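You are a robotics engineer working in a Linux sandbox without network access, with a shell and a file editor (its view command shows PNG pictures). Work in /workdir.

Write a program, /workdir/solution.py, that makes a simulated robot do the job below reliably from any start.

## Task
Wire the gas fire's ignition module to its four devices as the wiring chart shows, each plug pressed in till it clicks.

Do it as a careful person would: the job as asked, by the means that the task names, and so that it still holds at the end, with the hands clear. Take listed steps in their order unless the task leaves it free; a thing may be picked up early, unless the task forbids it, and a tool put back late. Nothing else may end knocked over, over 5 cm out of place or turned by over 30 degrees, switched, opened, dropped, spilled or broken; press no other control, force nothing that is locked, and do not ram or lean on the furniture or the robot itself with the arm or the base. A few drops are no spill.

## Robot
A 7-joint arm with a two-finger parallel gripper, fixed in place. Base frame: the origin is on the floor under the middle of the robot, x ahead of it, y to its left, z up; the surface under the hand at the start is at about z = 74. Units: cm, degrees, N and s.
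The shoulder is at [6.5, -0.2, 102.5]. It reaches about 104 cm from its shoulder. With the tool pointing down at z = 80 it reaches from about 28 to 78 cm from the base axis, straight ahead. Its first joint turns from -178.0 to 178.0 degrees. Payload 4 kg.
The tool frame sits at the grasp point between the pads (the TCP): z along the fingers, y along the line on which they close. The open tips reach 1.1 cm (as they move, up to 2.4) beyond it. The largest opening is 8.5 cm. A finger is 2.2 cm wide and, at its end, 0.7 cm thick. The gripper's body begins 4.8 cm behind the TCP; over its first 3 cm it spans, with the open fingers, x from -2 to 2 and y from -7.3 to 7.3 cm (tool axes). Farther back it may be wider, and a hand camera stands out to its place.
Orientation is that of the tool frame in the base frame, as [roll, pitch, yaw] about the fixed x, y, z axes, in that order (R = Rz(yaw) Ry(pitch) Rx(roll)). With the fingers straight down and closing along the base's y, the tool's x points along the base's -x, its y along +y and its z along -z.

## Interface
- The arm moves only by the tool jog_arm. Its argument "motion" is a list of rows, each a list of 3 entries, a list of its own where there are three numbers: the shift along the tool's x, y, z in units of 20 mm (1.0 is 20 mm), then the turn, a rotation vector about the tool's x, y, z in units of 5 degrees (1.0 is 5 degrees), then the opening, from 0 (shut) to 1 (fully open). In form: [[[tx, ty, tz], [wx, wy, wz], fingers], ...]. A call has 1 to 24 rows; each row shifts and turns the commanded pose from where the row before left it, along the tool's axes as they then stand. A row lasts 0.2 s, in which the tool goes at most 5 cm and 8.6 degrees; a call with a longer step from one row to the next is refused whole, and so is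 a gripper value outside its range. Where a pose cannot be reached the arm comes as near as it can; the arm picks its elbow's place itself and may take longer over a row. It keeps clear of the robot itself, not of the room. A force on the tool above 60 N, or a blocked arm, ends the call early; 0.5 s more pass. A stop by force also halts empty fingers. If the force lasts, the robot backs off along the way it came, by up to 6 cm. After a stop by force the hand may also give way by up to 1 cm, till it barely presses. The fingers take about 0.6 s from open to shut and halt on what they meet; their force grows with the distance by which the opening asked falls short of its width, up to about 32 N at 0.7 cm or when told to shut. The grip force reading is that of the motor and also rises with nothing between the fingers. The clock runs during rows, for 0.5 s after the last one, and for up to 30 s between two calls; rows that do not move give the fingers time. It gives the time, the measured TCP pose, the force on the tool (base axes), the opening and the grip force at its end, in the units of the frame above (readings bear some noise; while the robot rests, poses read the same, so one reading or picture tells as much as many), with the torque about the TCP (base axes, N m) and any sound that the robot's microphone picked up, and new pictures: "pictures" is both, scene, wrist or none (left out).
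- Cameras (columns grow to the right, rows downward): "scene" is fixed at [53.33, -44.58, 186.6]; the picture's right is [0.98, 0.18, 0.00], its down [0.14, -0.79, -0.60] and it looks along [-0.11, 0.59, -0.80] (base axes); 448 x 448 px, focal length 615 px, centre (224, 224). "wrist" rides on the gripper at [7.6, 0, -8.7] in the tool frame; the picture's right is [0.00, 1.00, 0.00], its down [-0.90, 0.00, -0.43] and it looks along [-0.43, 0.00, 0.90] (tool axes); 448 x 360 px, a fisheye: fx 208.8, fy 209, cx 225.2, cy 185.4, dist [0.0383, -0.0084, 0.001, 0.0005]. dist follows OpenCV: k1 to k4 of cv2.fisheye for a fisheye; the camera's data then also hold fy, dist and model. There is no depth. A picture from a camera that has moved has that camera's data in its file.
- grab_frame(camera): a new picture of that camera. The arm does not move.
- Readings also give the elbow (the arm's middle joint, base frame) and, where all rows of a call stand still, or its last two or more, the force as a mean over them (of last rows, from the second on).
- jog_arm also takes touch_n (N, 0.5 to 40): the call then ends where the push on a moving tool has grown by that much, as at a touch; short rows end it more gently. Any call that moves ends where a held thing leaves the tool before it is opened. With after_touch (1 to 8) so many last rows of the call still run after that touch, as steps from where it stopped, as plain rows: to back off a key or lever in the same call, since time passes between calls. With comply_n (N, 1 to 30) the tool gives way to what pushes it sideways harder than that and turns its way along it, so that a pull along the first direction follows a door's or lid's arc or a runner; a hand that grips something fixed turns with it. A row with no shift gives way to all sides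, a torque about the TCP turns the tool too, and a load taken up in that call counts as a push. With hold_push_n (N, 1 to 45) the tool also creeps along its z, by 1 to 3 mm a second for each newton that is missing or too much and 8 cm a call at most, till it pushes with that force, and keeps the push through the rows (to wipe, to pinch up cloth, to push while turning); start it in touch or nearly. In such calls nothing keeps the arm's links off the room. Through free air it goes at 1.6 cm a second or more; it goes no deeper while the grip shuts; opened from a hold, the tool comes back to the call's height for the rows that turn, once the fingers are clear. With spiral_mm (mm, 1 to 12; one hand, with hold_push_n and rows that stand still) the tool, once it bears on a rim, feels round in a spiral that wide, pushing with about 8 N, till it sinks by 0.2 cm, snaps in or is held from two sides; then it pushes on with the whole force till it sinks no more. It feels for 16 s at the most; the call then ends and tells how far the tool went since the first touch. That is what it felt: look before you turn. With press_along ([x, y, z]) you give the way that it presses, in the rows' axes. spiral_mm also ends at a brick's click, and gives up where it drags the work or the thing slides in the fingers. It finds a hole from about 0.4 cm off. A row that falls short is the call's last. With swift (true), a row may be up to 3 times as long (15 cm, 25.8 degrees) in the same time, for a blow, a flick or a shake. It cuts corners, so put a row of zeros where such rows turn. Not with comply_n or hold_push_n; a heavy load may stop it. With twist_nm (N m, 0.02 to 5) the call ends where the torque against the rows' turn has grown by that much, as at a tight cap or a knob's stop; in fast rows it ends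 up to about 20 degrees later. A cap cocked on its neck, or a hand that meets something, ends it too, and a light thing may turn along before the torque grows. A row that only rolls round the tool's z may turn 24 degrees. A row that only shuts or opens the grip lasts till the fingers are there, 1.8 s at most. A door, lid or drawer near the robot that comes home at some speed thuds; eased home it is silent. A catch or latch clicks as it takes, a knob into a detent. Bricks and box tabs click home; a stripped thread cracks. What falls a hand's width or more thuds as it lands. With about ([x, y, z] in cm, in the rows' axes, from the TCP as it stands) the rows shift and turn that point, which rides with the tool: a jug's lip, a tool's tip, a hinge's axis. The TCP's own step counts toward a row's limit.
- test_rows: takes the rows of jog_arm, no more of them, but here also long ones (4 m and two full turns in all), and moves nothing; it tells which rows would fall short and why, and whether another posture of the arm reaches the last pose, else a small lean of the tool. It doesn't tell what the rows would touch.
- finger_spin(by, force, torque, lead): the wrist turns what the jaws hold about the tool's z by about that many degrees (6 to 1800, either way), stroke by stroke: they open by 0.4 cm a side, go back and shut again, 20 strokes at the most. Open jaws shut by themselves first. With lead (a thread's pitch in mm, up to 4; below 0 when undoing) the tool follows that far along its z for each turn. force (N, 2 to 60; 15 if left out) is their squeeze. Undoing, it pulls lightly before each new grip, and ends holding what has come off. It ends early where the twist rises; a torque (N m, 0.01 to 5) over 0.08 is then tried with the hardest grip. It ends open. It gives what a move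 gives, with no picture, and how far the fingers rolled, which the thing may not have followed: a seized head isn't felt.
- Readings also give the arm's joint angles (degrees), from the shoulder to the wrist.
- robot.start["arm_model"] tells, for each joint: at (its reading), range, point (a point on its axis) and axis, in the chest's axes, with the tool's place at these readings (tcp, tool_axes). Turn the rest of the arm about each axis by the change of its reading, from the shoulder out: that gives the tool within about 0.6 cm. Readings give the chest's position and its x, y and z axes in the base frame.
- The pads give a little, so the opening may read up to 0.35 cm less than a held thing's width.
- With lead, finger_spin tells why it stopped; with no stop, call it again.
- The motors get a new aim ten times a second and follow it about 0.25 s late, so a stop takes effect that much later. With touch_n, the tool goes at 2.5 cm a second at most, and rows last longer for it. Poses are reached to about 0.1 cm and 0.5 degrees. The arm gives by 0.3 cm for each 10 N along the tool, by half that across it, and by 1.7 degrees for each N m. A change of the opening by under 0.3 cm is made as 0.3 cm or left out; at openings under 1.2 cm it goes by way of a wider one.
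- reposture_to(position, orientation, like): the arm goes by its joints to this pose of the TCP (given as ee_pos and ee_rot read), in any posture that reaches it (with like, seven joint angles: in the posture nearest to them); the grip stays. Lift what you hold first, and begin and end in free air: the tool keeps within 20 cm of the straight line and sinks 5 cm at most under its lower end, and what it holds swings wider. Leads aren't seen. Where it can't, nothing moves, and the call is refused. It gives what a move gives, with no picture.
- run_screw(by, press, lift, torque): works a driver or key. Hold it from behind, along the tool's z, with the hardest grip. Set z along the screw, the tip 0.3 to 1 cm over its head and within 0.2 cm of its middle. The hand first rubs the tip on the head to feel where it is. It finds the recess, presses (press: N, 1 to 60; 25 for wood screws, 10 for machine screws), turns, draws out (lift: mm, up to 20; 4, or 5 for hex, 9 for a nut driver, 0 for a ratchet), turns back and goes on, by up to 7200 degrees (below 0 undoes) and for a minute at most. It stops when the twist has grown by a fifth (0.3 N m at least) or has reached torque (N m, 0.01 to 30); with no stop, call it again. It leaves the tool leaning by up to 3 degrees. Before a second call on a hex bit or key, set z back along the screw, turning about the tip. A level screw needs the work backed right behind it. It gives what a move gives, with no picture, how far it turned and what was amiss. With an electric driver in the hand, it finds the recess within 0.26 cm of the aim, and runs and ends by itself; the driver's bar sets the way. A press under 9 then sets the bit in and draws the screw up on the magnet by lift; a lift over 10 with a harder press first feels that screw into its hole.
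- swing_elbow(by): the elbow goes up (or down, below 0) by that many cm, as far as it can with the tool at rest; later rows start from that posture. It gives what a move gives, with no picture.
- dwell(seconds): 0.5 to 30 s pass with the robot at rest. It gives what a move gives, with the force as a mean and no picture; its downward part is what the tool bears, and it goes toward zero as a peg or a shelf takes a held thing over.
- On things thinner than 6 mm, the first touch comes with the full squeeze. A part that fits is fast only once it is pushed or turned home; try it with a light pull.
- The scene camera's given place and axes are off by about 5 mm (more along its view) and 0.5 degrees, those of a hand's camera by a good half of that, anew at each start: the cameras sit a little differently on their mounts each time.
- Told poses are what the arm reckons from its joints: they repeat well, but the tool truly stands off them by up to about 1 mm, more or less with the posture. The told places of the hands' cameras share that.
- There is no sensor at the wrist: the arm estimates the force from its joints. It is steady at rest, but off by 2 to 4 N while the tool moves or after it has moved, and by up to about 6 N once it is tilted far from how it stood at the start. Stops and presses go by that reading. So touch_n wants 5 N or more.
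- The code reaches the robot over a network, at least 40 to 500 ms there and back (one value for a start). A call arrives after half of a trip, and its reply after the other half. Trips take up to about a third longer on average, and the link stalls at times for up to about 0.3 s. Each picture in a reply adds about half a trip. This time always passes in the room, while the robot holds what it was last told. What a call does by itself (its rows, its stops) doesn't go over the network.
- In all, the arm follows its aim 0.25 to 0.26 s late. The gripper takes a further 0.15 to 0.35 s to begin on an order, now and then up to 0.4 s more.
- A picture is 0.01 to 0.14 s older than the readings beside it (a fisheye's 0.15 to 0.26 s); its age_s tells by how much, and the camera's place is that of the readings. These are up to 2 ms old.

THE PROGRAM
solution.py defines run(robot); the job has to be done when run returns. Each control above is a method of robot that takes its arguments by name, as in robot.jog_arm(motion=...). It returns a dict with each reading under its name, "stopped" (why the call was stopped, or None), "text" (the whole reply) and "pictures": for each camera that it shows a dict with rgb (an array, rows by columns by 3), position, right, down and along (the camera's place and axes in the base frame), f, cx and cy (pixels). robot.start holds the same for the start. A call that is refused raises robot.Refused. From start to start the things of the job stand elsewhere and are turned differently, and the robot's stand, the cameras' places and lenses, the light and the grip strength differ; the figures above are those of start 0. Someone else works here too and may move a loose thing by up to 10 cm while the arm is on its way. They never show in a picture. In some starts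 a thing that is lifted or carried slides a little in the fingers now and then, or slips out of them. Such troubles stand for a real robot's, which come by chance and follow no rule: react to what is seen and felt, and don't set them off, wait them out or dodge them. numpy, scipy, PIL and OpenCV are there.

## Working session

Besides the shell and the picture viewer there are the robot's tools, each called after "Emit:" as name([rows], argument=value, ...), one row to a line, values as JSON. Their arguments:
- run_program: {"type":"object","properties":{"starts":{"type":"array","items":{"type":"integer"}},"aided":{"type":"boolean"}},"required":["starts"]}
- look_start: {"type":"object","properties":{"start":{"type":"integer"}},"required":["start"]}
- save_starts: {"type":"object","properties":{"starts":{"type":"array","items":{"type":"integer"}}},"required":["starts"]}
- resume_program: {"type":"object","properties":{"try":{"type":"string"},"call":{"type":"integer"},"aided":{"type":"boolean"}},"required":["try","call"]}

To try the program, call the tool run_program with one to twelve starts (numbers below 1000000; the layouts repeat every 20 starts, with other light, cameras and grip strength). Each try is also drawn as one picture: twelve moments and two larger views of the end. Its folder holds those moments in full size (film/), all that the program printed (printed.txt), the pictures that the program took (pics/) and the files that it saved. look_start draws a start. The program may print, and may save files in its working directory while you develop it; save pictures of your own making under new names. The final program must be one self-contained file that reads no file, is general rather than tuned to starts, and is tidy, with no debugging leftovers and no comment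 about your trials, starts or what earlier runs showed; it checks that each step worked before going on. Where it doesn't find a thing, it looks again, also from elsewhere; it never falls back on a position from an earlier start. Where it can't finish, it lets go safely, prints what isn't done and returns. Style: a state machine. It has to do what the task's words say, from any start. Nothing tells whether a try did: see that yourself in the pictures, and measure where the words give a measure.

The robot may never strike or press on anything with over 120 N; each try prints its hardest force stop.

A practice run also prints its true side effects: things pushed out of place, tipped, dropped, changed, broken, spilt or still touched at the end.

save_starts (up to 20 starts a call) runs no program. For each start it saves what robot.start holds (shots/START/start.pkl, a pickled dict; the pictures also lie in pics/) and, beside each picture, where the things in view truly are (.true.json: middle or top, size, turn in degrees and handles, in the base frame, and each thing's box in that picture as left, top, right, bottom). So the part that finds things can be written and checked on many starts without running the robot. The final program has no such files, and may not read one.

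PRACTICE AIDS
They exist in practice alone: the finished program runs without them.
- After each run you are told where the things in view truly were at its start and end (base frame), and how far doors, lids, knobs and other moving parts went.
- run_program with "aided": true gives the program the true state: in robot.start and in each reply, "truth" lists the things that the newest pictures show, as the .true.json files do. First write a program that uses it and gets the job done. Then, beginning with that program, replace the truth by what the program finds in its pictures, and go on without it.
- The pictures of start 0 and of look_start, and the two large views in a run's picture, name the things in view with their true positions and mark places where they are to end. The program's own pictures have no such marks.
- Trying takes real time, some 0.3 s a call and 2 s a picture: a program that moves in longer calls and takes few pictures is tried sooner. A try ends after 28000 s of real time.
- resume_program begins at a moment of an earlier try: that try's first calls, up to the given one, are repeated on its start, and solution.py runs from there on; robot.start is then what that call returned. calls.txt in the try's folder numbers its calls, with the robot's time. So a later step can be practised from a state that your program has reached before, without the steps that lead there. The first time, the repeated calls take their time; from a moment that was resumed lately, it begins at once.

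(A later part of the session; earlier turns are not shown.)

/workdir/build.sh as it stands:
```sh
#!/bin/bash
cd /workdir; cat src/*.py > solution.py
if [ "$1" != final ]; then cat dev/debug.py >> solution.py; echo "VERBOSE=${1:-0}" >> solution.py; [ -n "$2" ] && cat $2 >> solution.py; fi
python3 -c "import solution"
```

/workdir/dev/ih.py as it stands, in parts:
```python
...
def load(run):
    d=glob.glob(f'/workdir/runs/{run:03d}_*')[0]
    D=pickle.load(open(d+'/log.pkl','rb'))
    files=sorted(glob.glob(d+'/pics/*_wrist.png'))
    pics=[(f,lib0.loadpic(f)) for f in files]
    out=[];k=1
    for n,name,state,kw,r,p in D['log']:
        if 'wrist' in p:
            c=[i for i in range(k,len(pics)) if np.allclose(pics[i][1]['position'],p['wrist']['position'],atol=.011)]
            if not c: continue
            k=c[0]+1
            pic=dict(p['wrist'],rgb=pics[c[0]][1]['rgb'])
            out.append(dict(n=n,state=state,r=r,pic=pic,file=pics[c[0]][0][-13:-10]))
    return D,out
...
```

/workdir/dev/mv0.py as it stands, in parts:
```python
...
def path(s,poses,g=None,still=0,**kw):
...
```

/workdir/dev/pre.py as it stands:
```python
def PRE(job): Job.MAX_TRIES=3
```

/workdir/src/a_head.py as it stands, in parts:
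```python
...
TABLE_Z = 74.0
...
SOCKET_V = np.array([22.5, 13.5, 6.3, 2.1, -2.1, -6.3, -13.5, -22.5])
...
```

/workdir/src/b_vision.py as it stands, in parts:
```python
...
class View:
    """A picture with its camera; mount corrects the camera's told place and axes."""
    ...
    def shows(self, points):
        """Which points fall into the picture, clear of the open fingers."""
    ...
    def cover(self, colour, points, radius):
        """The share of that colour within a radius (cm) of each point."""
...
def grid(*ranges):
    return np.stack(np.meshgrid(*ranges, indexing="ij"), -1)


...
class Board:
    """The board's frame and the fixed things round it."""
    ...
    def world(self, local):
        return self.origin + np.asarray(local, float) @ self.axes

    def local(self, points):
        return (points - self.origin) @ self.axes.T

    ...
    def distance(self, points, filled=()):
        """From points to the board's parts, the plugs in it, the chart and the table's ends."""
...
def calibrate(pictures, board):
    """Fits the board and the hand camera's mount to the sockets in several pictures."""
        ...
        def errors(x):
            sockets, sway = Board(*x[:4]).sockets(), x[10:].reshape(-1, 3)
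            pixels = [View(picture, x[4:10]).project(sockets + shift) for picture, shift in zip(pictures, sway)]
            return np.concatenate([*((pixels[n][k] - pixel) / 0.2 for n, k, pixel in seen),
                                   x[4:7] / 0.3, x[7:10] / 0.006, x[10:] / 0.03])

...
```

```bash
cd /workdir; cat > dev/cal.py <<'E'
import sys; sys.path.insert(0,'/workdir/dev')
import ih; from ih import *
import glob
for d in sys.argv[1:]:
    ih.glob.glob_=glob.glob
    D,out=load(d)
    pics=[o['pic'] for o in out if o['state']=='measure_board']
    b,m=S.calibrate(pics,S.Board(*D['board']))
    print(d,b.origin,b.azimuth,m[:3],np.degrees(m[3:]))
    t=[b.local(np.array(t['centre'])) for t in out[-1]['r']['truth'] if 'plug' in t['name'] and t['tilt']<5]
    print(np.array([[q[0],q[1]-S.SOCKET_V[np.abs(S.SOCKET_V-q[1]).argmin()],q[2]] for q in t]).mean(0))
E
sed -i "s|d=glob.glob(f'/workdir/runs/{run:03d}_\*')\[0\]|d=glob.glob(f'/workdir/runs/{run:03d}_*')[0] if isinstance(run,int) else '/workdir/runs/'+run|" dev/ih.py
python3 dev/cal.py 009_start1 009_start2
python3 - <<'E'
v=open('/workdir/src/b_vision.py').read()
v=v.replace("x[4:7] / 0.3, x[7:10] / 0.006, x[10:] / 0.03])","(x[2:3] - TABLE_Z) / 0.02, x[4:7] / 0.3, x[7:10] / 0.006, x[10:] / 0.04])")
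open('/workdir/src/b_vision.py','w').write(v)
E
./build.sh 0 dev/pre.py; python3 dev/cal.py 009_start1 009_start2
```

```text
009_start1 [39.86 18.55 74.13] 44.823602509141914 [-0.11  0.09 -0.48] [-0.06  0.33  0.11]
[0.01 0.07 4.91]
009_start2 [ 31.27 -10.06  73.99] -0.17203206252669376 [ 0.25  0.14 -0.05] [-0.22 -0.06 -0.09]
[0.03 0.06 5.03]
009_start1 [39.86 18.55 74.  ] 44.87817692435717 [-0.11  0.03 -0.37] [-0.05  0.3   0.16]
[0.02 0.08 5.04]
009_start2 [ 31.27 -10.06  74.  ] -0.17553755933651785 [ 0.25  0.14 -0.05] [-0.22 -0.06 -0.09]
[0.03 0.06 5.03]
```

```bash
cd /workdir; cat > dev/tr.py <<'E'
import sys,time; sys.path.insert(0,'/workdir/dev')
from ih import *
D,out=load(sys.argv[1]); sv=[o for o in out if o['state']=='survey']
k=int(sys.argv[2]); grp=[sv[i:i+5] for i in range(0,len(sv),5)][k]
b=S.Board(*D['board']); views=[S.View(o['pic'],D['mount']) for o in grp]
K=12
top=np.full((50*K,110*K,3),255,np.uint8); side=np.full((22*K,110*K,3),255,np.uint8)
for lo,hi in S.BOARD_PARTS:
    cv2.rectangle(top,(int((55-lo[1])*K),int((35-lo[0])*K)),(int((55-hi[1])*K),int((35-hi[0])*K)),(150,150,150))
    cv2.rectangle(side,(int((55-lo[1])*K),int((20-lo[2])*K)),(int((55-hi[1])*K),int((20-hi[2])*K)),(150,150,150))
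for col,bgr in zip(S.COLOURS,((0,0,255),(255,0,0),(0,190,220),(0,160,0))):
    t=time.time(); P=S.lead_points(views,b,col); print(col,len(P),time.time()-t)
    for q in b.local(P):
        cv2.circle(top,(int((55-q[1])*K),int((35-q[0])*K)),1,bgr,-1); cv2.circle(side,(int((55-q[1])*K),int((20-q[2])*K)),1,bgr,-1)
ims=np.hstack([cv2.resize(v.rgb[...,::-1],(660,530)) for v in views[:2]])
cv2.imwrite('/workdir/v/a.png',np.vstack([top,side,ims]))
E
cat >> src/b_vision.py <<'E'

def lead_points(views, board, colour):
    """Points through which a lead passes, as all views but one at the most agree."""
    def agreed(points, radius):
        covers = np.sort([np.where(view.shows(points), view.cover(colour, points, radius), np.inf)
                          for view in views], axis=0)
        return np.where(np.isfinite(covers[3]), covers[1], covers[0]) * np.isfinite(covers[1]).astype(int)

    with np.errstate(invalid="ignore"):
        points = board.world(grid(np.arange(-12, 33, 0.75), np.arange(-54, 54, 0.75), np.arange(0.45, 19, 0.75)))
        points = points[agreed(points, 0.55) > 0.15]
        points = (points[:, None] + grid(*[(-0.25, 0.0, 0.25)] * 3).reshape(-1, 3)).reshape(-1, 3)
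        return points[(agreed(points, 0.12) > 0.55) & (board.distance(points) > 0.05)]

E
./build.sh 0 dev/pre.py; python3 dev/tr.py 009_start1 -1
```

```text
red 1777 0.39723634719848633
blue 1109 0.1850297451019287
yellow 2034 0.18542027473449707
green 1120 0.17663145065307617
```

View /workdir/v/a.png

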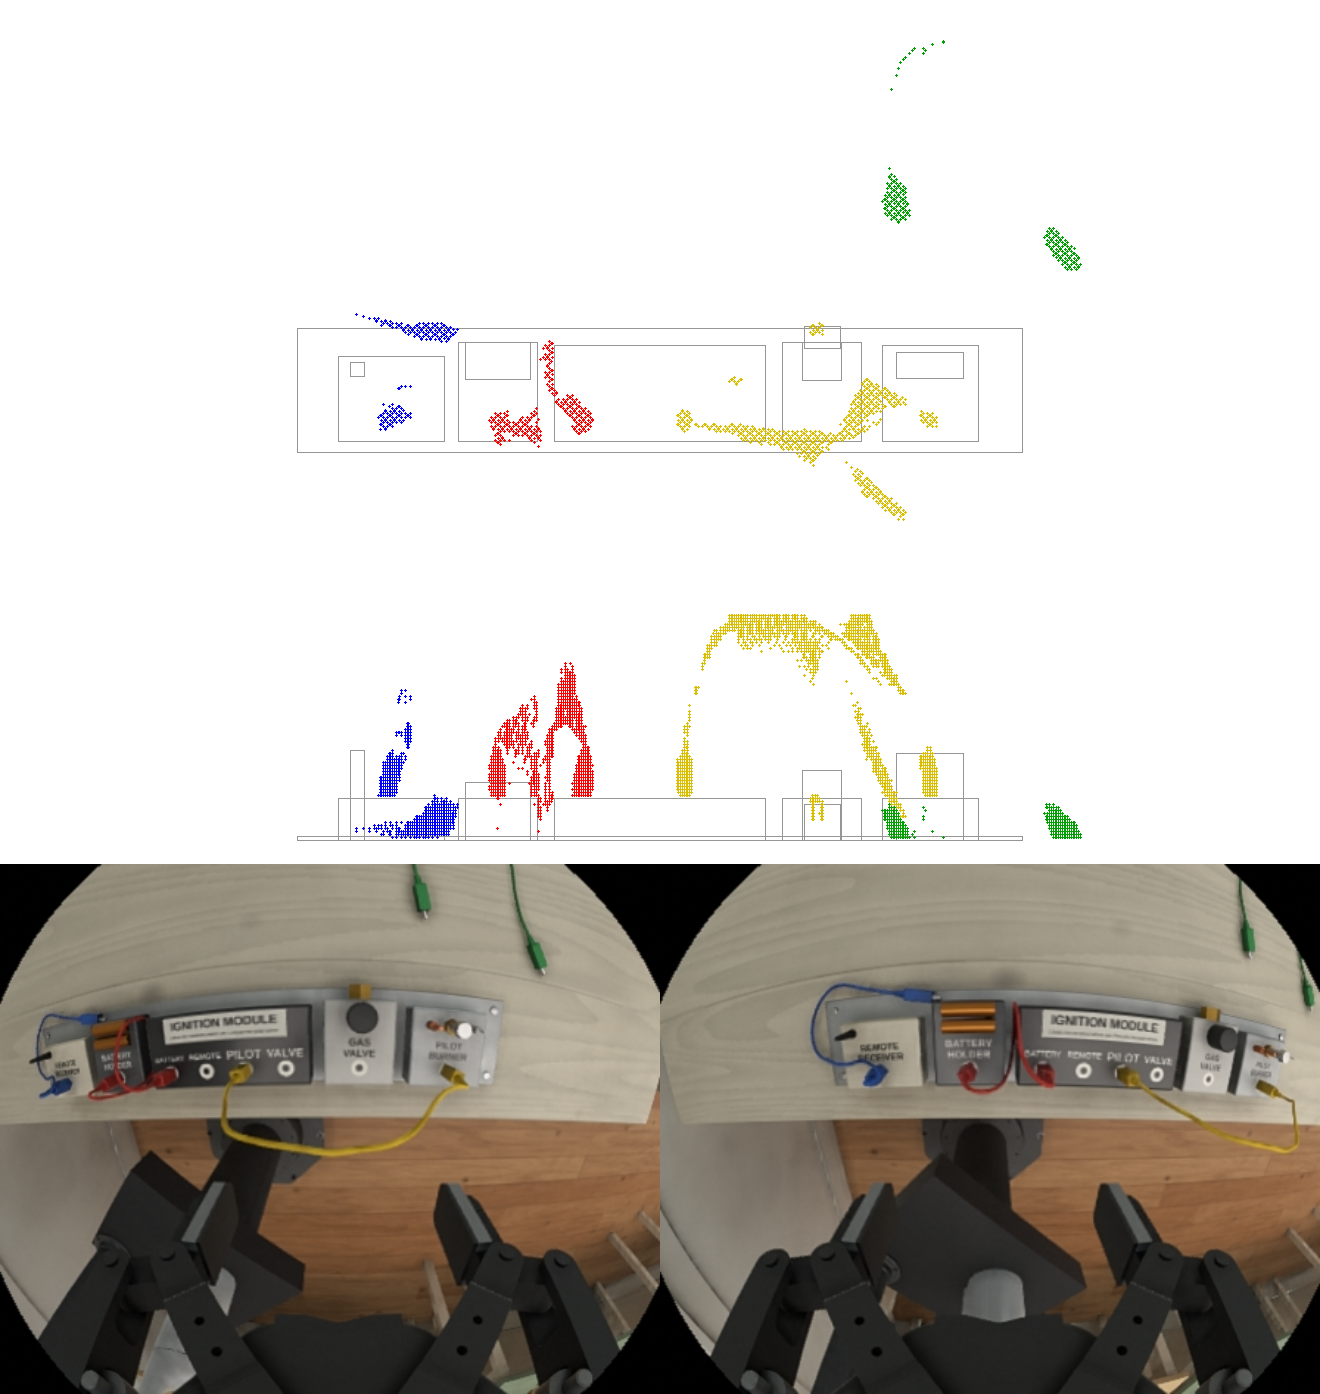

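```bash
cd /workdir && wc -l src/*.py && cat src/a_head.py src/b_vision.py
```

```text
  119 src/a_head.py
  407 src/b_vision.py
  119 src/c_arm.py
  192 src/d_plan.py
  291 src/e_job.py
 1128 total
"""Wire the gas fire's ignition module to its four devices.

The plugs lie flat and the sockets face up. Each plug is taken from above and set on a
clear spot of the table, where the loosened jaws lean back round it. With that slanted grip
the hand stands the plug upright and presses it into its socket till it clicks.

Units: cm, degrees, N. The board frame has u across the row of sockets, away from the
robot, v along it, to the left, and h up from the table.
"""
from collections import namedtuple

import cv2
import numpy as np
from scipy.optimize import least_squares
from scipy.spatial.transform import Rotation

UP = np.array([0.0, 0.0, 1.0])
TABLE_Z = 74.0

# The board: its sockets from left to right, and its parts as boxes (u, v, h from and to).
SOCKET_NAMES = ("remote receiver", "battery holder", "module BATTERY", "module REMOTE",
                "module PILOT", "module VALVE", "gas valve", "pilot burner")
SOCKET_V = np.array([22.5, 13.5, 6.3, 2.1, -2.1, -6.3, -13.5, -22.5])
SOCKET_H = 3.5
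BOARD_PARTS = np.array([
    [[-2.7, -30.2, 0], [7.6, 30.2, 0.3]],        # base plate
    [[-1.8, 18.0, 0], [5.3, 26.8, SOCKET_H]],    # remote receiver
    [[-1.8, 10.2, 0], [6.5, 16.8, SOCKET_H]],    # battery holder
    [[-1.8, -8.8, 0], [6.2, 8.8, SOCKET_H]],     # ignition module
    [[-1.8, -16.8, 0], [6.5, -10.2, SOCKET_H]],  # gas valve
    [[-1.8, -26.5, 0], [6.2, -18.5, SOCKET_H]],  # pilot burner
    [[3.6, 24.6, 0], [4.8, 25.8, 7.5]],          # aerial
    [[3.4, 10.8, 0], [6.5, 16.2, 4.8]],          # cells
    [[3.3, -15.1, 0], [6.5, -11.9, 5.8]],        # valve knob
    [[6.0, -15.0, 0], [7.8, -12.0, 3.0]],        # gas inlet
    [[3.5, -25.3, 0], [5.6, -19.7, 7.2]],        # pilot jet and electrodes
])
TABLE_EDGE_U = -6.0
CHART_U, CHART_LEAN = 33.0, 0.3

# The chart's rows from the top, as (module socket, device socket), and their leads.
CHART_ROWS = ((2, 1), (3, 0), (4, 7), (5, 6))
COLOURS = ("red", "blue", "yellow", "green")
# The short runs come first, as the long ones arch over their sockets.
SOCKET_ORDER = (6, 5, 1, 2, 0, 3, 7, 4)

# A plug, along its axis from the middle of its body, and the slack of its lead.
BODY_HALF = np.array([1.45, 0.63, 0.63])
PIN_TIP, FACE_FRONT, SLEEVE_END = 2.5, 1.5, -2.5
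TETHER = 22.0

# The hand in the tool frame: the pads' ends, and balls (x, y, z, radius) round the rest.
FULL_OPENING = 8.5
PAD_TIP, PAD_HALF, FINGER_THICK = 2.4, 1.1, 1.3
HAND = np.array([[x, side * y, z, r] for x, y, z, r in (
    (0, 1.6, -0.5, 1.2), (0, 2.4, -2.5, 1.5), (0, 3.9, -4.6, 1.5), (0, 5.3, -6.5, 1.4),
    (0, 1.6, -5.5, 2.0), (0, 2.5, -8.5, 2.0), (5.8, 3.0, -15.3, 2.3),
    (-4.1, 0, -9.7, 1.8), (8.1, 0, -10.0, 1.9), (5.8, 0, -15.3, 2.3), (0, 0, -12.5, 4.0),
    (0, 0, -17, 3.8), (0, 0, -22, 3.8), (0, 0, -27, 4.5), (0, 0, -31, 5.5))
    for side in ((1, -1) if y else (1,))])
UPPER_ARM, FOREARM, HAND_LENGTH = 42.1, 31.4, 31.0
GRIP_TILT = 57.0
TRAVEL_H = 24.0
# Where the pin feels for its hole: offsets along the hand's lean and across it.
FEELING_PATTERN = ((0, 0), (0.3, 0), (-0.3, 0), (0, 0.3), (0, -0.3), (0.6, 0), (-0.6, 0))


class Setback(Exception):
    """A step did not go as planned."""


def unit(vector):
    return vector / np.linalg.norm(vector, axis=-1, keepdims=True)


def wrap(angle):
    return (angle + 180.0) % 360.0 - 180.0


def heading(vector):
    return np.degrees(np.arctan2(vector[..., 1], vector[..., 0]))


def level(azimuth):
    a = np.radians(azimuth)
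    return np.stack([np.cos(a), np.sin(a), np.zeros_like(a)], -1)


def tool_axes(azimuth, tilt):
    """Tool axes as columns: the camera's side faces azimuth, the fingers lean that way by tilt."""
    azimuth, tilt = np.broadcast_arrays(np.asarray(azimuth, float), np.asarray(tilt, float))
    ahead, t = level(azimuth), np.radians(tilt)[..., None]
    x = ahead * np.cos(t) + UP * np.sin(t)
    z = ahead * np.sin(t) - UP * np.cos(t)
    return np.stack([x, np.cross(z, x), z], -1)


class Pose(namedtuple("Pose", "p azimuth tilt")):
    """A place of the TCP with the jaws closing level; the fields may hold many poses."""

    @property
    def axes(self):
        return tool_axes(self.azimuth, self.tilt)

    def shifted(self, by):
        return self._replace(p=self.p + by)

    def towards(self, other, share):
        return Pose(*(a + (b - a) * share for a, b in zip(self, other)))

    def point(self, local):
        return self.p + self.axes @ np.asarray(local, float)

    @staticmethod
    def placing(local, at, azimuth, tilt):
        """The pose that brings a point of the tool frame to a place."""
        return Pose(at - tool_axes(azimuth, tilt) @ np.asarray(local, float), azimuth, tilt)


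# ---------------------------------------------------------------- pictures

class View:
    """A picture with its camera; mount corrects the camera's told place and axes."""

    def __init__(self, picture, mount=np.zeros(6)):
        told = np.array([picture["right"], picture["down"], picture["along"]], float)
        self.picture = picture
        self.rgb = np.asarray(picture["rgb"])
        self.position = np.asarray(picture["position"], float) + mount[:3] @ told
        self.axes = Rotation.from_rotvec(mount[3:]).as_matrix() @ told
        self.focal = np.array([picture["f"], picture.get("fy", picture["f"])])
        self.middle = np.array([picture["cx"], picture["cy"]]) - 0.5
        self.dist = picture.get("dist")
        self._masks = None

    def _stretch(self, angle):
        return np.polyval([*self.dist[::-1], 1.0], angle * angle)

    def project(self, points):
        q = (points - self.position) @ self.axes.T
        if self.dist is None:
            return self.middle + self.focal * q[..., :2] / np.maximum(q[..., 2:], 1e-6)
        radius = np.hypot(q[..., 0], q[..., 1]) + 1e-9
        angle = np.arctan2(radius, q[..., 2])
        scale = angle * self._stretch(angle) / radius
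        return self.middle + self.focal * q[..., :2] * scale[..., None]

    def rays(self, pixels):
        xy = (pixels - self.middle) / self.focal
        if self.dist is None:
            return unit(np.dstack([xy[None], np.ones((1, len(xy)))])[0]) @ self.axes
        radius = np.linalg.norm(xy, axis=-1, keepdims=True) + 1e-9
        angle = radius
        for _ in range(6):
            angle = radius / self._stretch(angle)
        return np.concatenate([xy / radius * np.sin(angle), np.cos(angle)], -1) @ self.axes

    def sample(self, image, points, smooth=cv2.INTER_LINEAR):
        """The image's values at a two-dimensional array of points."""
        pixels = self.project(points).astype(np.float32)
        return cv2.remap(image, pixels[..., 0], pixels[..., 1], smooth)

    def shows(self, points):
        """Which points fall into the picture, clear of the open fingers."""
        pixels = self.project(points)
        x, y = pixels[..., 0], pixels[..., 1]
        rows, columns = self.rgb.shape[:2]
        inside = (x > 3) & (x < columns - 4) & (y > 3) & (y < rows - 4)
        if self.dist is None:
            return inside
        across, down = np.abs(x - self.middle[0]), y - self.middle[1]
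        clear = (down < 22) | ((across < 52) & (down < 108))
        return inside & clear & (np.hypot(across, down) < 212)

    def mask(self, colour):
        """How much of each pixel has a lead's colour, from 0 to 1."""
        if self._masks is None:
            image = self.rgb.astype(np.float32)
            top, spread = image.max(2), np.ptp(image, axis=2)
            pale = (top > 60) & (top < 245) & (spread < 0.3 * top)
            if pale.sum() > 500:
                tint = np.median(image[pale] / top[pale, None], axis=0)
                image = image * (tint.max() / tint)
            r, g, b = image.transpose(2, 0, 1)
            top = image.max(2) + 8
            warmth = (g - b) / (np.abs(r - b) + 4)

            def ramp(value, low, high):
                return np.clip((value - low) / (high - low), 0, 1).astype(np.float32)

            self._masks = {
                "red": ramp((r - np.maximum(g, b)) / top, 0.1, 0.48) * ramp(warmth, 0.27, 0.17),
                "yellow": ramp((np.minimum(r, g) - b) / top, 0.1, 0.46) * ramp(warmth, 0.52, 0.62)
                * ramp(warmth, 1.2, 1.05),
                "blue": ramp((b - r) / top, 0.16, 0.55) * ramp((b - g) / top, 0.04, 0.12),
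                "green": ramp((g - r) / top, 0.1, 0.42) * ramp((g - b) / top, 0.02, 0.08)}
        return self._masks[colour]

    def cover(self, colour, points, radius):
        """The share of that colour within a radius (cm) of each point."""
        sums = cv2.integral(self.mask(colour))
        pixels = self.project(points) + 0.5
        half = np.maximum(radius * self.focal[0] / np.linalg.norm(points - self.position, axis=-1), 0.6)
        x0, x1, y0, y1 = (np.clip(np.rint(pixels[..., k] + sign * half), 0, sums.shape[1 - k] - 1)
                          .astype(int) for k in (0, 1) for sign in (-1, 1))
        total = sums[y1, x1] - sums[y0, x1] - sums[y1, x0] + sums[y0, x0]
        return total / np.maximum((x1 - x0) * (y1 - y0), 1)


def agreed_cover(views, colour, points, radius):
    """The least cover among the views that show each point, and how many do."""
    least, count = np.ones(points.shape[:-1]), np.zeros(points.shape[:-1], int)
    for view in views:
        shown = view.shows(points)
        least = np.where(shown, np.minimum(least, view.cover(colour, points, radius)), least)
        count += shown
    return least * (count > 0), count


def grid(*ranges):
    return np.stack(np.meshgrid(*ranges, indexing="ij"), -1)


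# ---------------------------------------------------------------- the board

class Board:
    """The board's frame and the fixed things round it."""

    def __init__(self, x, y, table, azimuth):
        self.origin = np.array([x, y, table])
        self.azimuth = azimuth
        self.axes = np.array([level(azimuth), level(azimuth + 90.0), UP])

    def world(self, local):
        return self.origin + np.asarray(local, float) @ self.axes

    def local(self, points):
        return (points - self.origin) @ self.axes.T

    def socket(self, index):
        return self.world([0.0, SOCKET_V[index], SOCKET_H])

    def sockets(self):
        return np.array([self.socket(k) for k in range(len(SOCKET_V))])

    def distance(self, points, filled=()):
        """From points to the board's parts, the plugs in it, the chart and the table's ends."""
        plugs = [[[-0.9, SOCKET_V[k] - 0.9, 0], [0.9, SOCKET_V[k] + 0.9, SOCKET_H + 4.3]] for k in filled]
        q = self.local(points)
        least = np.minimum(CHART_U + CHART_LEAN * q[..., 2] - q[..., 0], 60.0 - np.abs(q[..., 1]))
        for low, high in [*BOARD_PARTS, *np.array(plugs)]:
            outside = np.maximum(low - q, q - high)
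            gap = np.linalg.norm(np.maximum(outside, 0), axis=-1) + np.minimum(outside.max(-1), 0)
            least = np.minimum(least, gap)
        return least

    def hand_clearance(self, pose, filled):
        centres = hand_centres(pose)
        gap = np.minimum(self.distance(centres, filled), centres[..., 2] - self.origin[2] + 0.5)
        return (gap - HAND[:, 3]).min(-1)


def hand_centres(pose):
    return np.asarray(pose.p)[..., None, :] + HAND[:, :3] @ np.swapaxes(pose.axes, -1, -2)


def ring_response(grey, step):
    """High where a dark dot has white all round it; step is the size of a pixel."""
    grey = cv2.GaussianBlur(grey, (0, 0), 0.1 / step)
    around = [cv2.warpAffine(grey, np.float32([[1, 0, x], [0, 1, y]]), grey.shape[::-1])
              for x, y, _ in level(np.arange(0.0, 360.0, 45.0)) * 0.6 / step]
    return np.clip(np.min(around, axis=0) - grey, 0, 50)


def find_board(view):
    """The board whose row of sockets best explains the rings in a picture, or None."""
    step, corner = 0.15, np.array([-30.0, -80.0])
    points = grid(np.arange(corner[0], 90, step), np.arange(corner[1], 80, step), [TABLE_Z + SOCKET_H])[:, :, 0]
    response = ring_response(view.sample(view.rgb, points, cv2.INTER_CUBIC).min(2).astype(np.float32), step)
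    blurred = cv2.GaussianBlur(response, (0, 0), 1.5)
    cells = np.argwhere((blurred == cv2.dilate(blurred, np.ones((9, 9)))) & (response > 12))
    cells = cells[np.argsort(-blurred[tuple(cells.T)])[:200]]
    dots, strength = corner + cells * step, response[tuple(cells.T)]
    spans = np.linalg.norm(dots[:, None] - dots, axis=-1)
    best, board = 0.0, None
    for half in SOCKET_V[:3]:
        for i, j in np.argwhere(np.triu(np.abs(spans - 2 * half) < 0.3 + 0.04 * half)):
            middle, left = (dots[i] + dots[j]) / 2, (dots[i] - dots[j]) / (2 * half)
            misses = np.linalg.norm((middle + np.outer(SOCKET_V, left))[:, None] - dots, axis=-1)
            hit = misses.min(1) < 0.55
            score = strength[misses.argmin(1)][hit].sum()
            if hit.sum() >= 6 and score > best:
                away = np.array([left[1], -left[0]])
                best, board = score, Board(*middle, TABLE_Z, heading(away * np.sign(away @ middle)))
    return board


def find_ring(view, guess, reach):
    """The pixel of the socket's middle within reach of a guess, or None."""
    step = 0.04
    offsets = np.arange(-int((reach + 1) / step), int((reach + 1) / step) + 1) * step
    points = guess + grid(offsets, offsets, [0.0])[:, :, 0]
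    if not view.shows(points[::10, ::10]).all() or unit(guess - view.position)[2] > -0.6:
        return None
    grey = view.sample(view.rgb, points, cv2.INTER_CUBIC).mean(2).astype(np.float32)
    radius = np.linalg.norm(grid(np.arange(-21, 22), np.arange(-21, 22)), axis=-1) * step
    core = np.clip((0.36 - radius) / step + 0.5, 0, 1)
    ring = np.clip((0.16 - np.abs(radius - 0.64)) / step + 0.5, 0, 1)
    match = cv2.filter2D(grey, -1, (ring / ring.sum() - core / core.sum()).astype(np.float32))
    likely = (ring_response(grey, step) > 18) & (np.linalg.norm(points - guess, axis=-1) < reach)
    i, j = np.unravel_index(np.argmax(match * likely), match.shape)
    if not likely[i, j] or match[i, j] < match[i - 1:i + 2, j - 1:j + 2].max():
        return None
    fine = [(after - before) / (2 * (2 * match[i, j] - after - before) + 1e-9)
            for before, after in ((match[i - 1, j], match[i + 1, j]), (match[i, j - 1], match[i, j + 1]))]
    return view.project(points[i, j] + step * np.array([*fine, 0.0]))


def calibrate(pictures, board):
    """Fits the board and the hand camera's mount to the sockets in several pictures."""
    x = np.array([*board.origin, board.azimuth, *np.zeros(6)])
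    for reach in (1.2, 0.5):
        seen = [(n, k, find_ring(View(picture, x[4:]), socket, reach))
                for n, picture in enumerate(pictures) for k, socket in enumerate(Board(*x[:4]).sockets())]
        seen = [entry for entry in seen if entry[2] is not None]
        if len(seen) < 14 or len({n for n, _, _ in seen}) < 3:
            return None

        def errors(x):
            sockets, sway = Board(*x[:4]).sockets(), x[10:].reshape(-1, 3)
            pixels = [View(picture, x[4:10]).project(sockets + shift) for picture, shift in zip(pictures, sway)]
            return np.concatenate([*((pixels[n][k] - pixel) / 0.2 for n, k, pixel in seen),
                                   (x[2:3] - TABLE_Z) / 0.02, x[4:7] / 0.3, x[7:10] / 0.006, x[10:] / 0.04])

        fit = least_squares(errors, np.r_[x, np.zeros(3 * len(pictures))], loss="soft_l1", x_scale="jac")
        x = fit.x[:10]
    if np.median(np.abs(fit.fun[:2 * len(seen)])) > 2:
        return None
    return Board(*x[:4]), x[4:]


# ---------------------------------------------------------------- the plugs

class Plug(namedtuple("Plug", "colour centre axes match")):
    """A plug's body. The columns of axes: towards the pin, to the side, to the top."""

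    @property
    def direction(self):
        return self.axes[:, 0]

    @property
    def dip(self):
        return np.degrees(np.arcsin(np.clip(-self.direction[2], -1, 1)))

    def along(self, distance):
        return self.centre + np.multiply.outer(distance, self.direction)


def plug_axes(azimuth, dip, roll=0.0):
    return Rotation.from_euler("ZYX", [azimuth, dip, roll], degrees=True).as_matrix()


class Patch:
    """The pixels of one view round a plug, to compare with the outline of its model."""
    CORNERS = grid([-1, 1], [-1, 1], [-1, 1]).reshape(-1, 3) * (BODY_HALF - 0.08)

    def __init__(self, view, plug, margin):
        self.eye = view.position
        self.range = np.linalg.norm(plug.centre - self.eye)
        sight = (plug.centre - self.eye) / self.range
        side = unit(np.cross(sight, view.axes[1]))
        self.basis = np.array([side, np.cross(sight, side), sight])
        self.pixel = self.range / view.focal[0]
        span = np.arange(-int(5 / self.pixel), int(5 / self.pixel) + 1)
        pixels = np.rint(view.project(plug.centre)).astype(int) + grid(span, span).reshape(-1, 2)
        pixels = pixels[((pixels >= 0) & (pixels < view.rgb.shape[1::-1])).all(1)]
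        self.xy = self.flat(self.eye + view.rays(pixels))
        near = self.gaps(plug.centre, plug.axes)[0] < margin
        self.xy = self.xy[near]
        self.seen = view.mask(plug.colour)[pixels[near, 1], pixels[near, 0]]
        others = sum(view.mask(colour) for colour in COLOURS if colour != plug.colour)
        self.weight = 1 - np.minimum(others[pixels[near, 1], pixels[near, 0]], 1) * (self.seen < 0.5)

    def flat(self, points):
        q = (points - self.eye) @ self.basis.T
        return q[..., :2] * self.range / q[..., 2:]

    def rod(self, start, end, radii):
        a, b = self.flat(np.array([start, end]))
        share = np.clip((self.xy - a) @ (b - a) / ((b - a) @ (b - a) + 1e-9), 0, 1)
        return np.linalg.norm(self.xy - a - np.outer(share, b - a), axis=1) - np.interp(share, (0, 1), radii)

    def gaps(self, centre, axes):
        """Each pixel's distance from the coloured outline, and from that of the body alone."""
        corners = self.flat(centre + self.CORNERS @ axes.T)
        hull = corners[cv2.convexHull(corners.astype(np.float32), returnPoints=False)[:, 0]]
        edges = np.roll(hull, -1, axis=0) - hull
        normals = unit(edges[:, ::-1] * [1, -1])
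        body = (self.xy @ normals.T - (hull * normals).sum(1)).max(1) - 0.08
        root, tip, back, end = (centre + s * axes[:, 0] for s in
                                (BODY_HALF[0] + 0.15, PIN_TIP - 0.25, -BODY_HALF[0], SLEEVE_END - 0.3))
        whole = np.minimum(body, self.rod(back, end, (0.44, 0.22)))
        if (self.eye - root) @ axes[:, 0] > 0:
            whole = np.maximum(whole, -self.rod(root, tip, (0.2, 0.2)))
        return whole, body

    def errors(self, centre, axes):
        drawn = 0.5 - 0.5 * np.tanh(self.gaps(centre, axes)[0] / (0.9 * self.pixel))
        return (drawn - self.seen) * self.weight

    def match(self, centre, axes):
        """1 where the body is coloured and its surroundings are not, 0 where they look alike."""
        whole, body = self.gaps(centre, axes)
        inner = (body < -0.5 * self.pixel) * self.weight
        outer = (whole > 0.7 * self.pixel) & (body < 0.3 + self.pixel)
        return inner @ self.seen / max(inner.sum(), 1) - outer @ self.seen / max(outer.sum(), 1)


def fit_plug(views, guess, shift=(1.0, 1.0, 1.0), turn=(25.0, 20.0, 30.0), margin=0.9):
    """Moves a guess onto the pictures; shift and turn say how far it may be off, in its own axes.

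    Returns the plug and its misfit."""
    patches = [Patch(view, guess, margin) for view in views]
    leeway = np.r_[shift, np.radians(turn)]

    def placed(x):
        x = x * leeway
        return guess.centre + guess.axes @ x[:3], guess.axes @ Rotation.from_rotvec(x[3:]).as_matrix()

    def errors(x):
        return np.concatenate([*(patch.errors(*placed(x)) for patch in patches), 0.6 * x])

    fit = least_squares(errors, np.full(6, 0.01), diff_step=None, max_nfev=30, ftol=1e-4, method="lm")
    centre, axes = placed(fit.x)
    return Plug(guess.colour, centre, axes, min(patch.match(centre, axes) for patch in patches)), fit.cost


def plug_at(views, colour, place):
    """The plug of that colour near a place, however it lies."""
    views = [view for view in views if view.shows(place)]
    turns = grid(np.arange(0.0, 360.0, 10.0), np.arange(-20.0, 91.0, 10.0)).reshape(-1, 2)
    directions = level(turns[:, 0]) * np.cos(np.radians(turns[:, 1:])) - UP * np.sin(np.radians(turns[:, 1:]))
    stations = np.array([-3.2, -2.2, -1.1, 0.0, 1.1, 2.3])
    guesses = []
    for slide in (-0.6, 0.0, 0.6):
        points = place + (stations + slide)[:, None, None] * directions
        thin = np.mean([view.cover(colour, points, 0.2) for view in views], axis=0)
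        thick = np.mean([view.cover(colour, points, 0.6) for view in views], axis=0)
        scores = np.array([0.7, 0.7, 0, 0, 0, -1.2]) @ thin + np.array([0, -0.5, 1, 1, 1, 0]) @ thick
        guesses += [(score, place + slide * direction, turn, direction)
                    for score, direction, turn in zip(scores, directions, turns)]
    guesses.sort(key=lambda guess: -guess[0])
    other = next(guess for guess in guesses if guess[3] @ guesses[0][3] < 0.5)
    fits = [fit_plug(views, Plug(colour, centre, plug_axes(*turn, roll), 0.0))[0]
            for _, centre, turn, _ in (guesses[0], other) for roll in (0.0, 40.0)]
    patches = [Patch(view, fits[0], 2.5) for view in views]
    return min(fits, key=lambda plug: sum((patch.errors(plug.centre, plug.axes) ** 2).sum() for patch in patches))


def find_plugs(views, board, colour, filled):
    """The loose plugs of one colour that at least two views show."""
    local = grid(np.arange(-12, 40, 0.6), np.arange(-54, 54, 0.6), np.arange(0.65, 8, 0.6)).reshape(-1, 3)
    points = board.world(local)
    first = np.max([view.cover(colour, points, 0.55) * view.shows(points) for view in views], axis=0)
    points = points[first > 0.6]
    score, count = agreed_cover(views, colour, points, 0.55)
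    score[(count < 2) | (board.distance(points, filled) < 0.2) & (board.local(points)[:, 0] < 10)] = 0
    plugs = []
    for _ in range(5):
        if not score.size or score.max() < 0.6:
            break
        near = np.linalg.norm(points - points[score.argmax()], axis=1) < 2.2
        weight = np.where(near, np.maximum(score - 0.55, 0), 0) ** 2
        plug = plug_at(views, colour, weight @ points / weight.sum())
        score[near] = 0
        if plug.match > 0.55 and all(np.linalg.norm(plug.centre - known.centre) > 1.2 for known in plugs):
            plugs.append(plug)
    return sorted(plugs, key=lambda plug: -plug.match)[:2]


def top_face(view, plug):
    """Where a held plug's top face begins and ends, and how far its nose is off to the side.

    All three are measured from the given plug's middle. None if no plug is seen there."""
    step = 0.04
    along, across = np.arange(-4.0, 4.0, step), np.arange(-1.2, 1.21, step)
    points = plug.centre + grid(along, across, [BODY_HALF[2]])[:, :, 0] @ plug.axes.T
    coloured = view.sample(view.mask(plug.colour), points)
    filled = coloured[:, np.abs(across) < 0.45].mean(1)
    span = int(0.3 / step)
    drop = np.convolve(filled, np.r_[-np.ones(span), np.ones(span)] / span, "same")
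    body = np.convolve(filled, np.r_[np.zeros(5 * span), np.ones(5 * span)] / (5 * span), "same")
    edges = np.where((along > -0.5) & (along < 3.5) & (body > 0.35), drop, 0)
    if edges.max() < 0.25:
        return None
    front = peak(edges, 0.7)
    nose = coloured[int(front - 0.6 / step):int(front - 0.15 / step)].mean(0)
    window = np.convolve(nose, np.ones(int(2 * BODY_HALF[1] / step)), "same")
    nose = nose * (np.abs(across - across[window.argmax()]) < BODY_HALF[1] + 0.2)
    shade = np.log(view.sample(view.rgb.astype(np.float32), points)[:, np.abs(across) < 0.4].mean(1) + 8)
    change = np.linalg.norm(np.gradient(shade, axis=0), axis=1)[::-1]
    front = along[0] + step * (front - 0.5)
    rear = along[-1] - step * peak(change * (np.abs(front - along[::-1] - 2.75) < 0.65), 0.55)
    return np.array([front, rear, nose @ across / nose.sum()])


def peak(values, share):
    """The middle of the first hump that reaches that share of the highest one."""
    first = np.argmax(values >= share * values.max())
    last = first + np.argmax(values[first:] < share * values.max())
    return np.average(np.arange(first, last), weights=values[first:last] - 0.99 * share * values.max())


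def lead_points(views, board, colour):
    """Points through which a lead passes, as all views but one at the most agree."""
    def agreed(points, radius):
        covers = np.sort([np.where(view.shows(points), view.cover(colour, points, radius), np.inf)
                          for view in views], axis=0)
        return np.where(np.isfinite(covers[3]), covers[1], covers[0]) * np.isfinite(covers[1]).astype(int)

    with np.errstate(invalid="ignore"):
        points = board.world(grid(np.arange(-12, 33, 0.75), np.arange(-54, 54, 0.75), np.arange(0.45, 19, 0.75)))
        points = points[agreed(points, 0.55) > 0.15]
        points = (points[:, None] + grid(*[(-0.25, 0.0, 0.25)] * 3).reshape(-1, 3)).reshape(-1, 3)
        return points[(agreed(points, 0.12) > 0.55) & (board.distance(points) > 0.05)]
```

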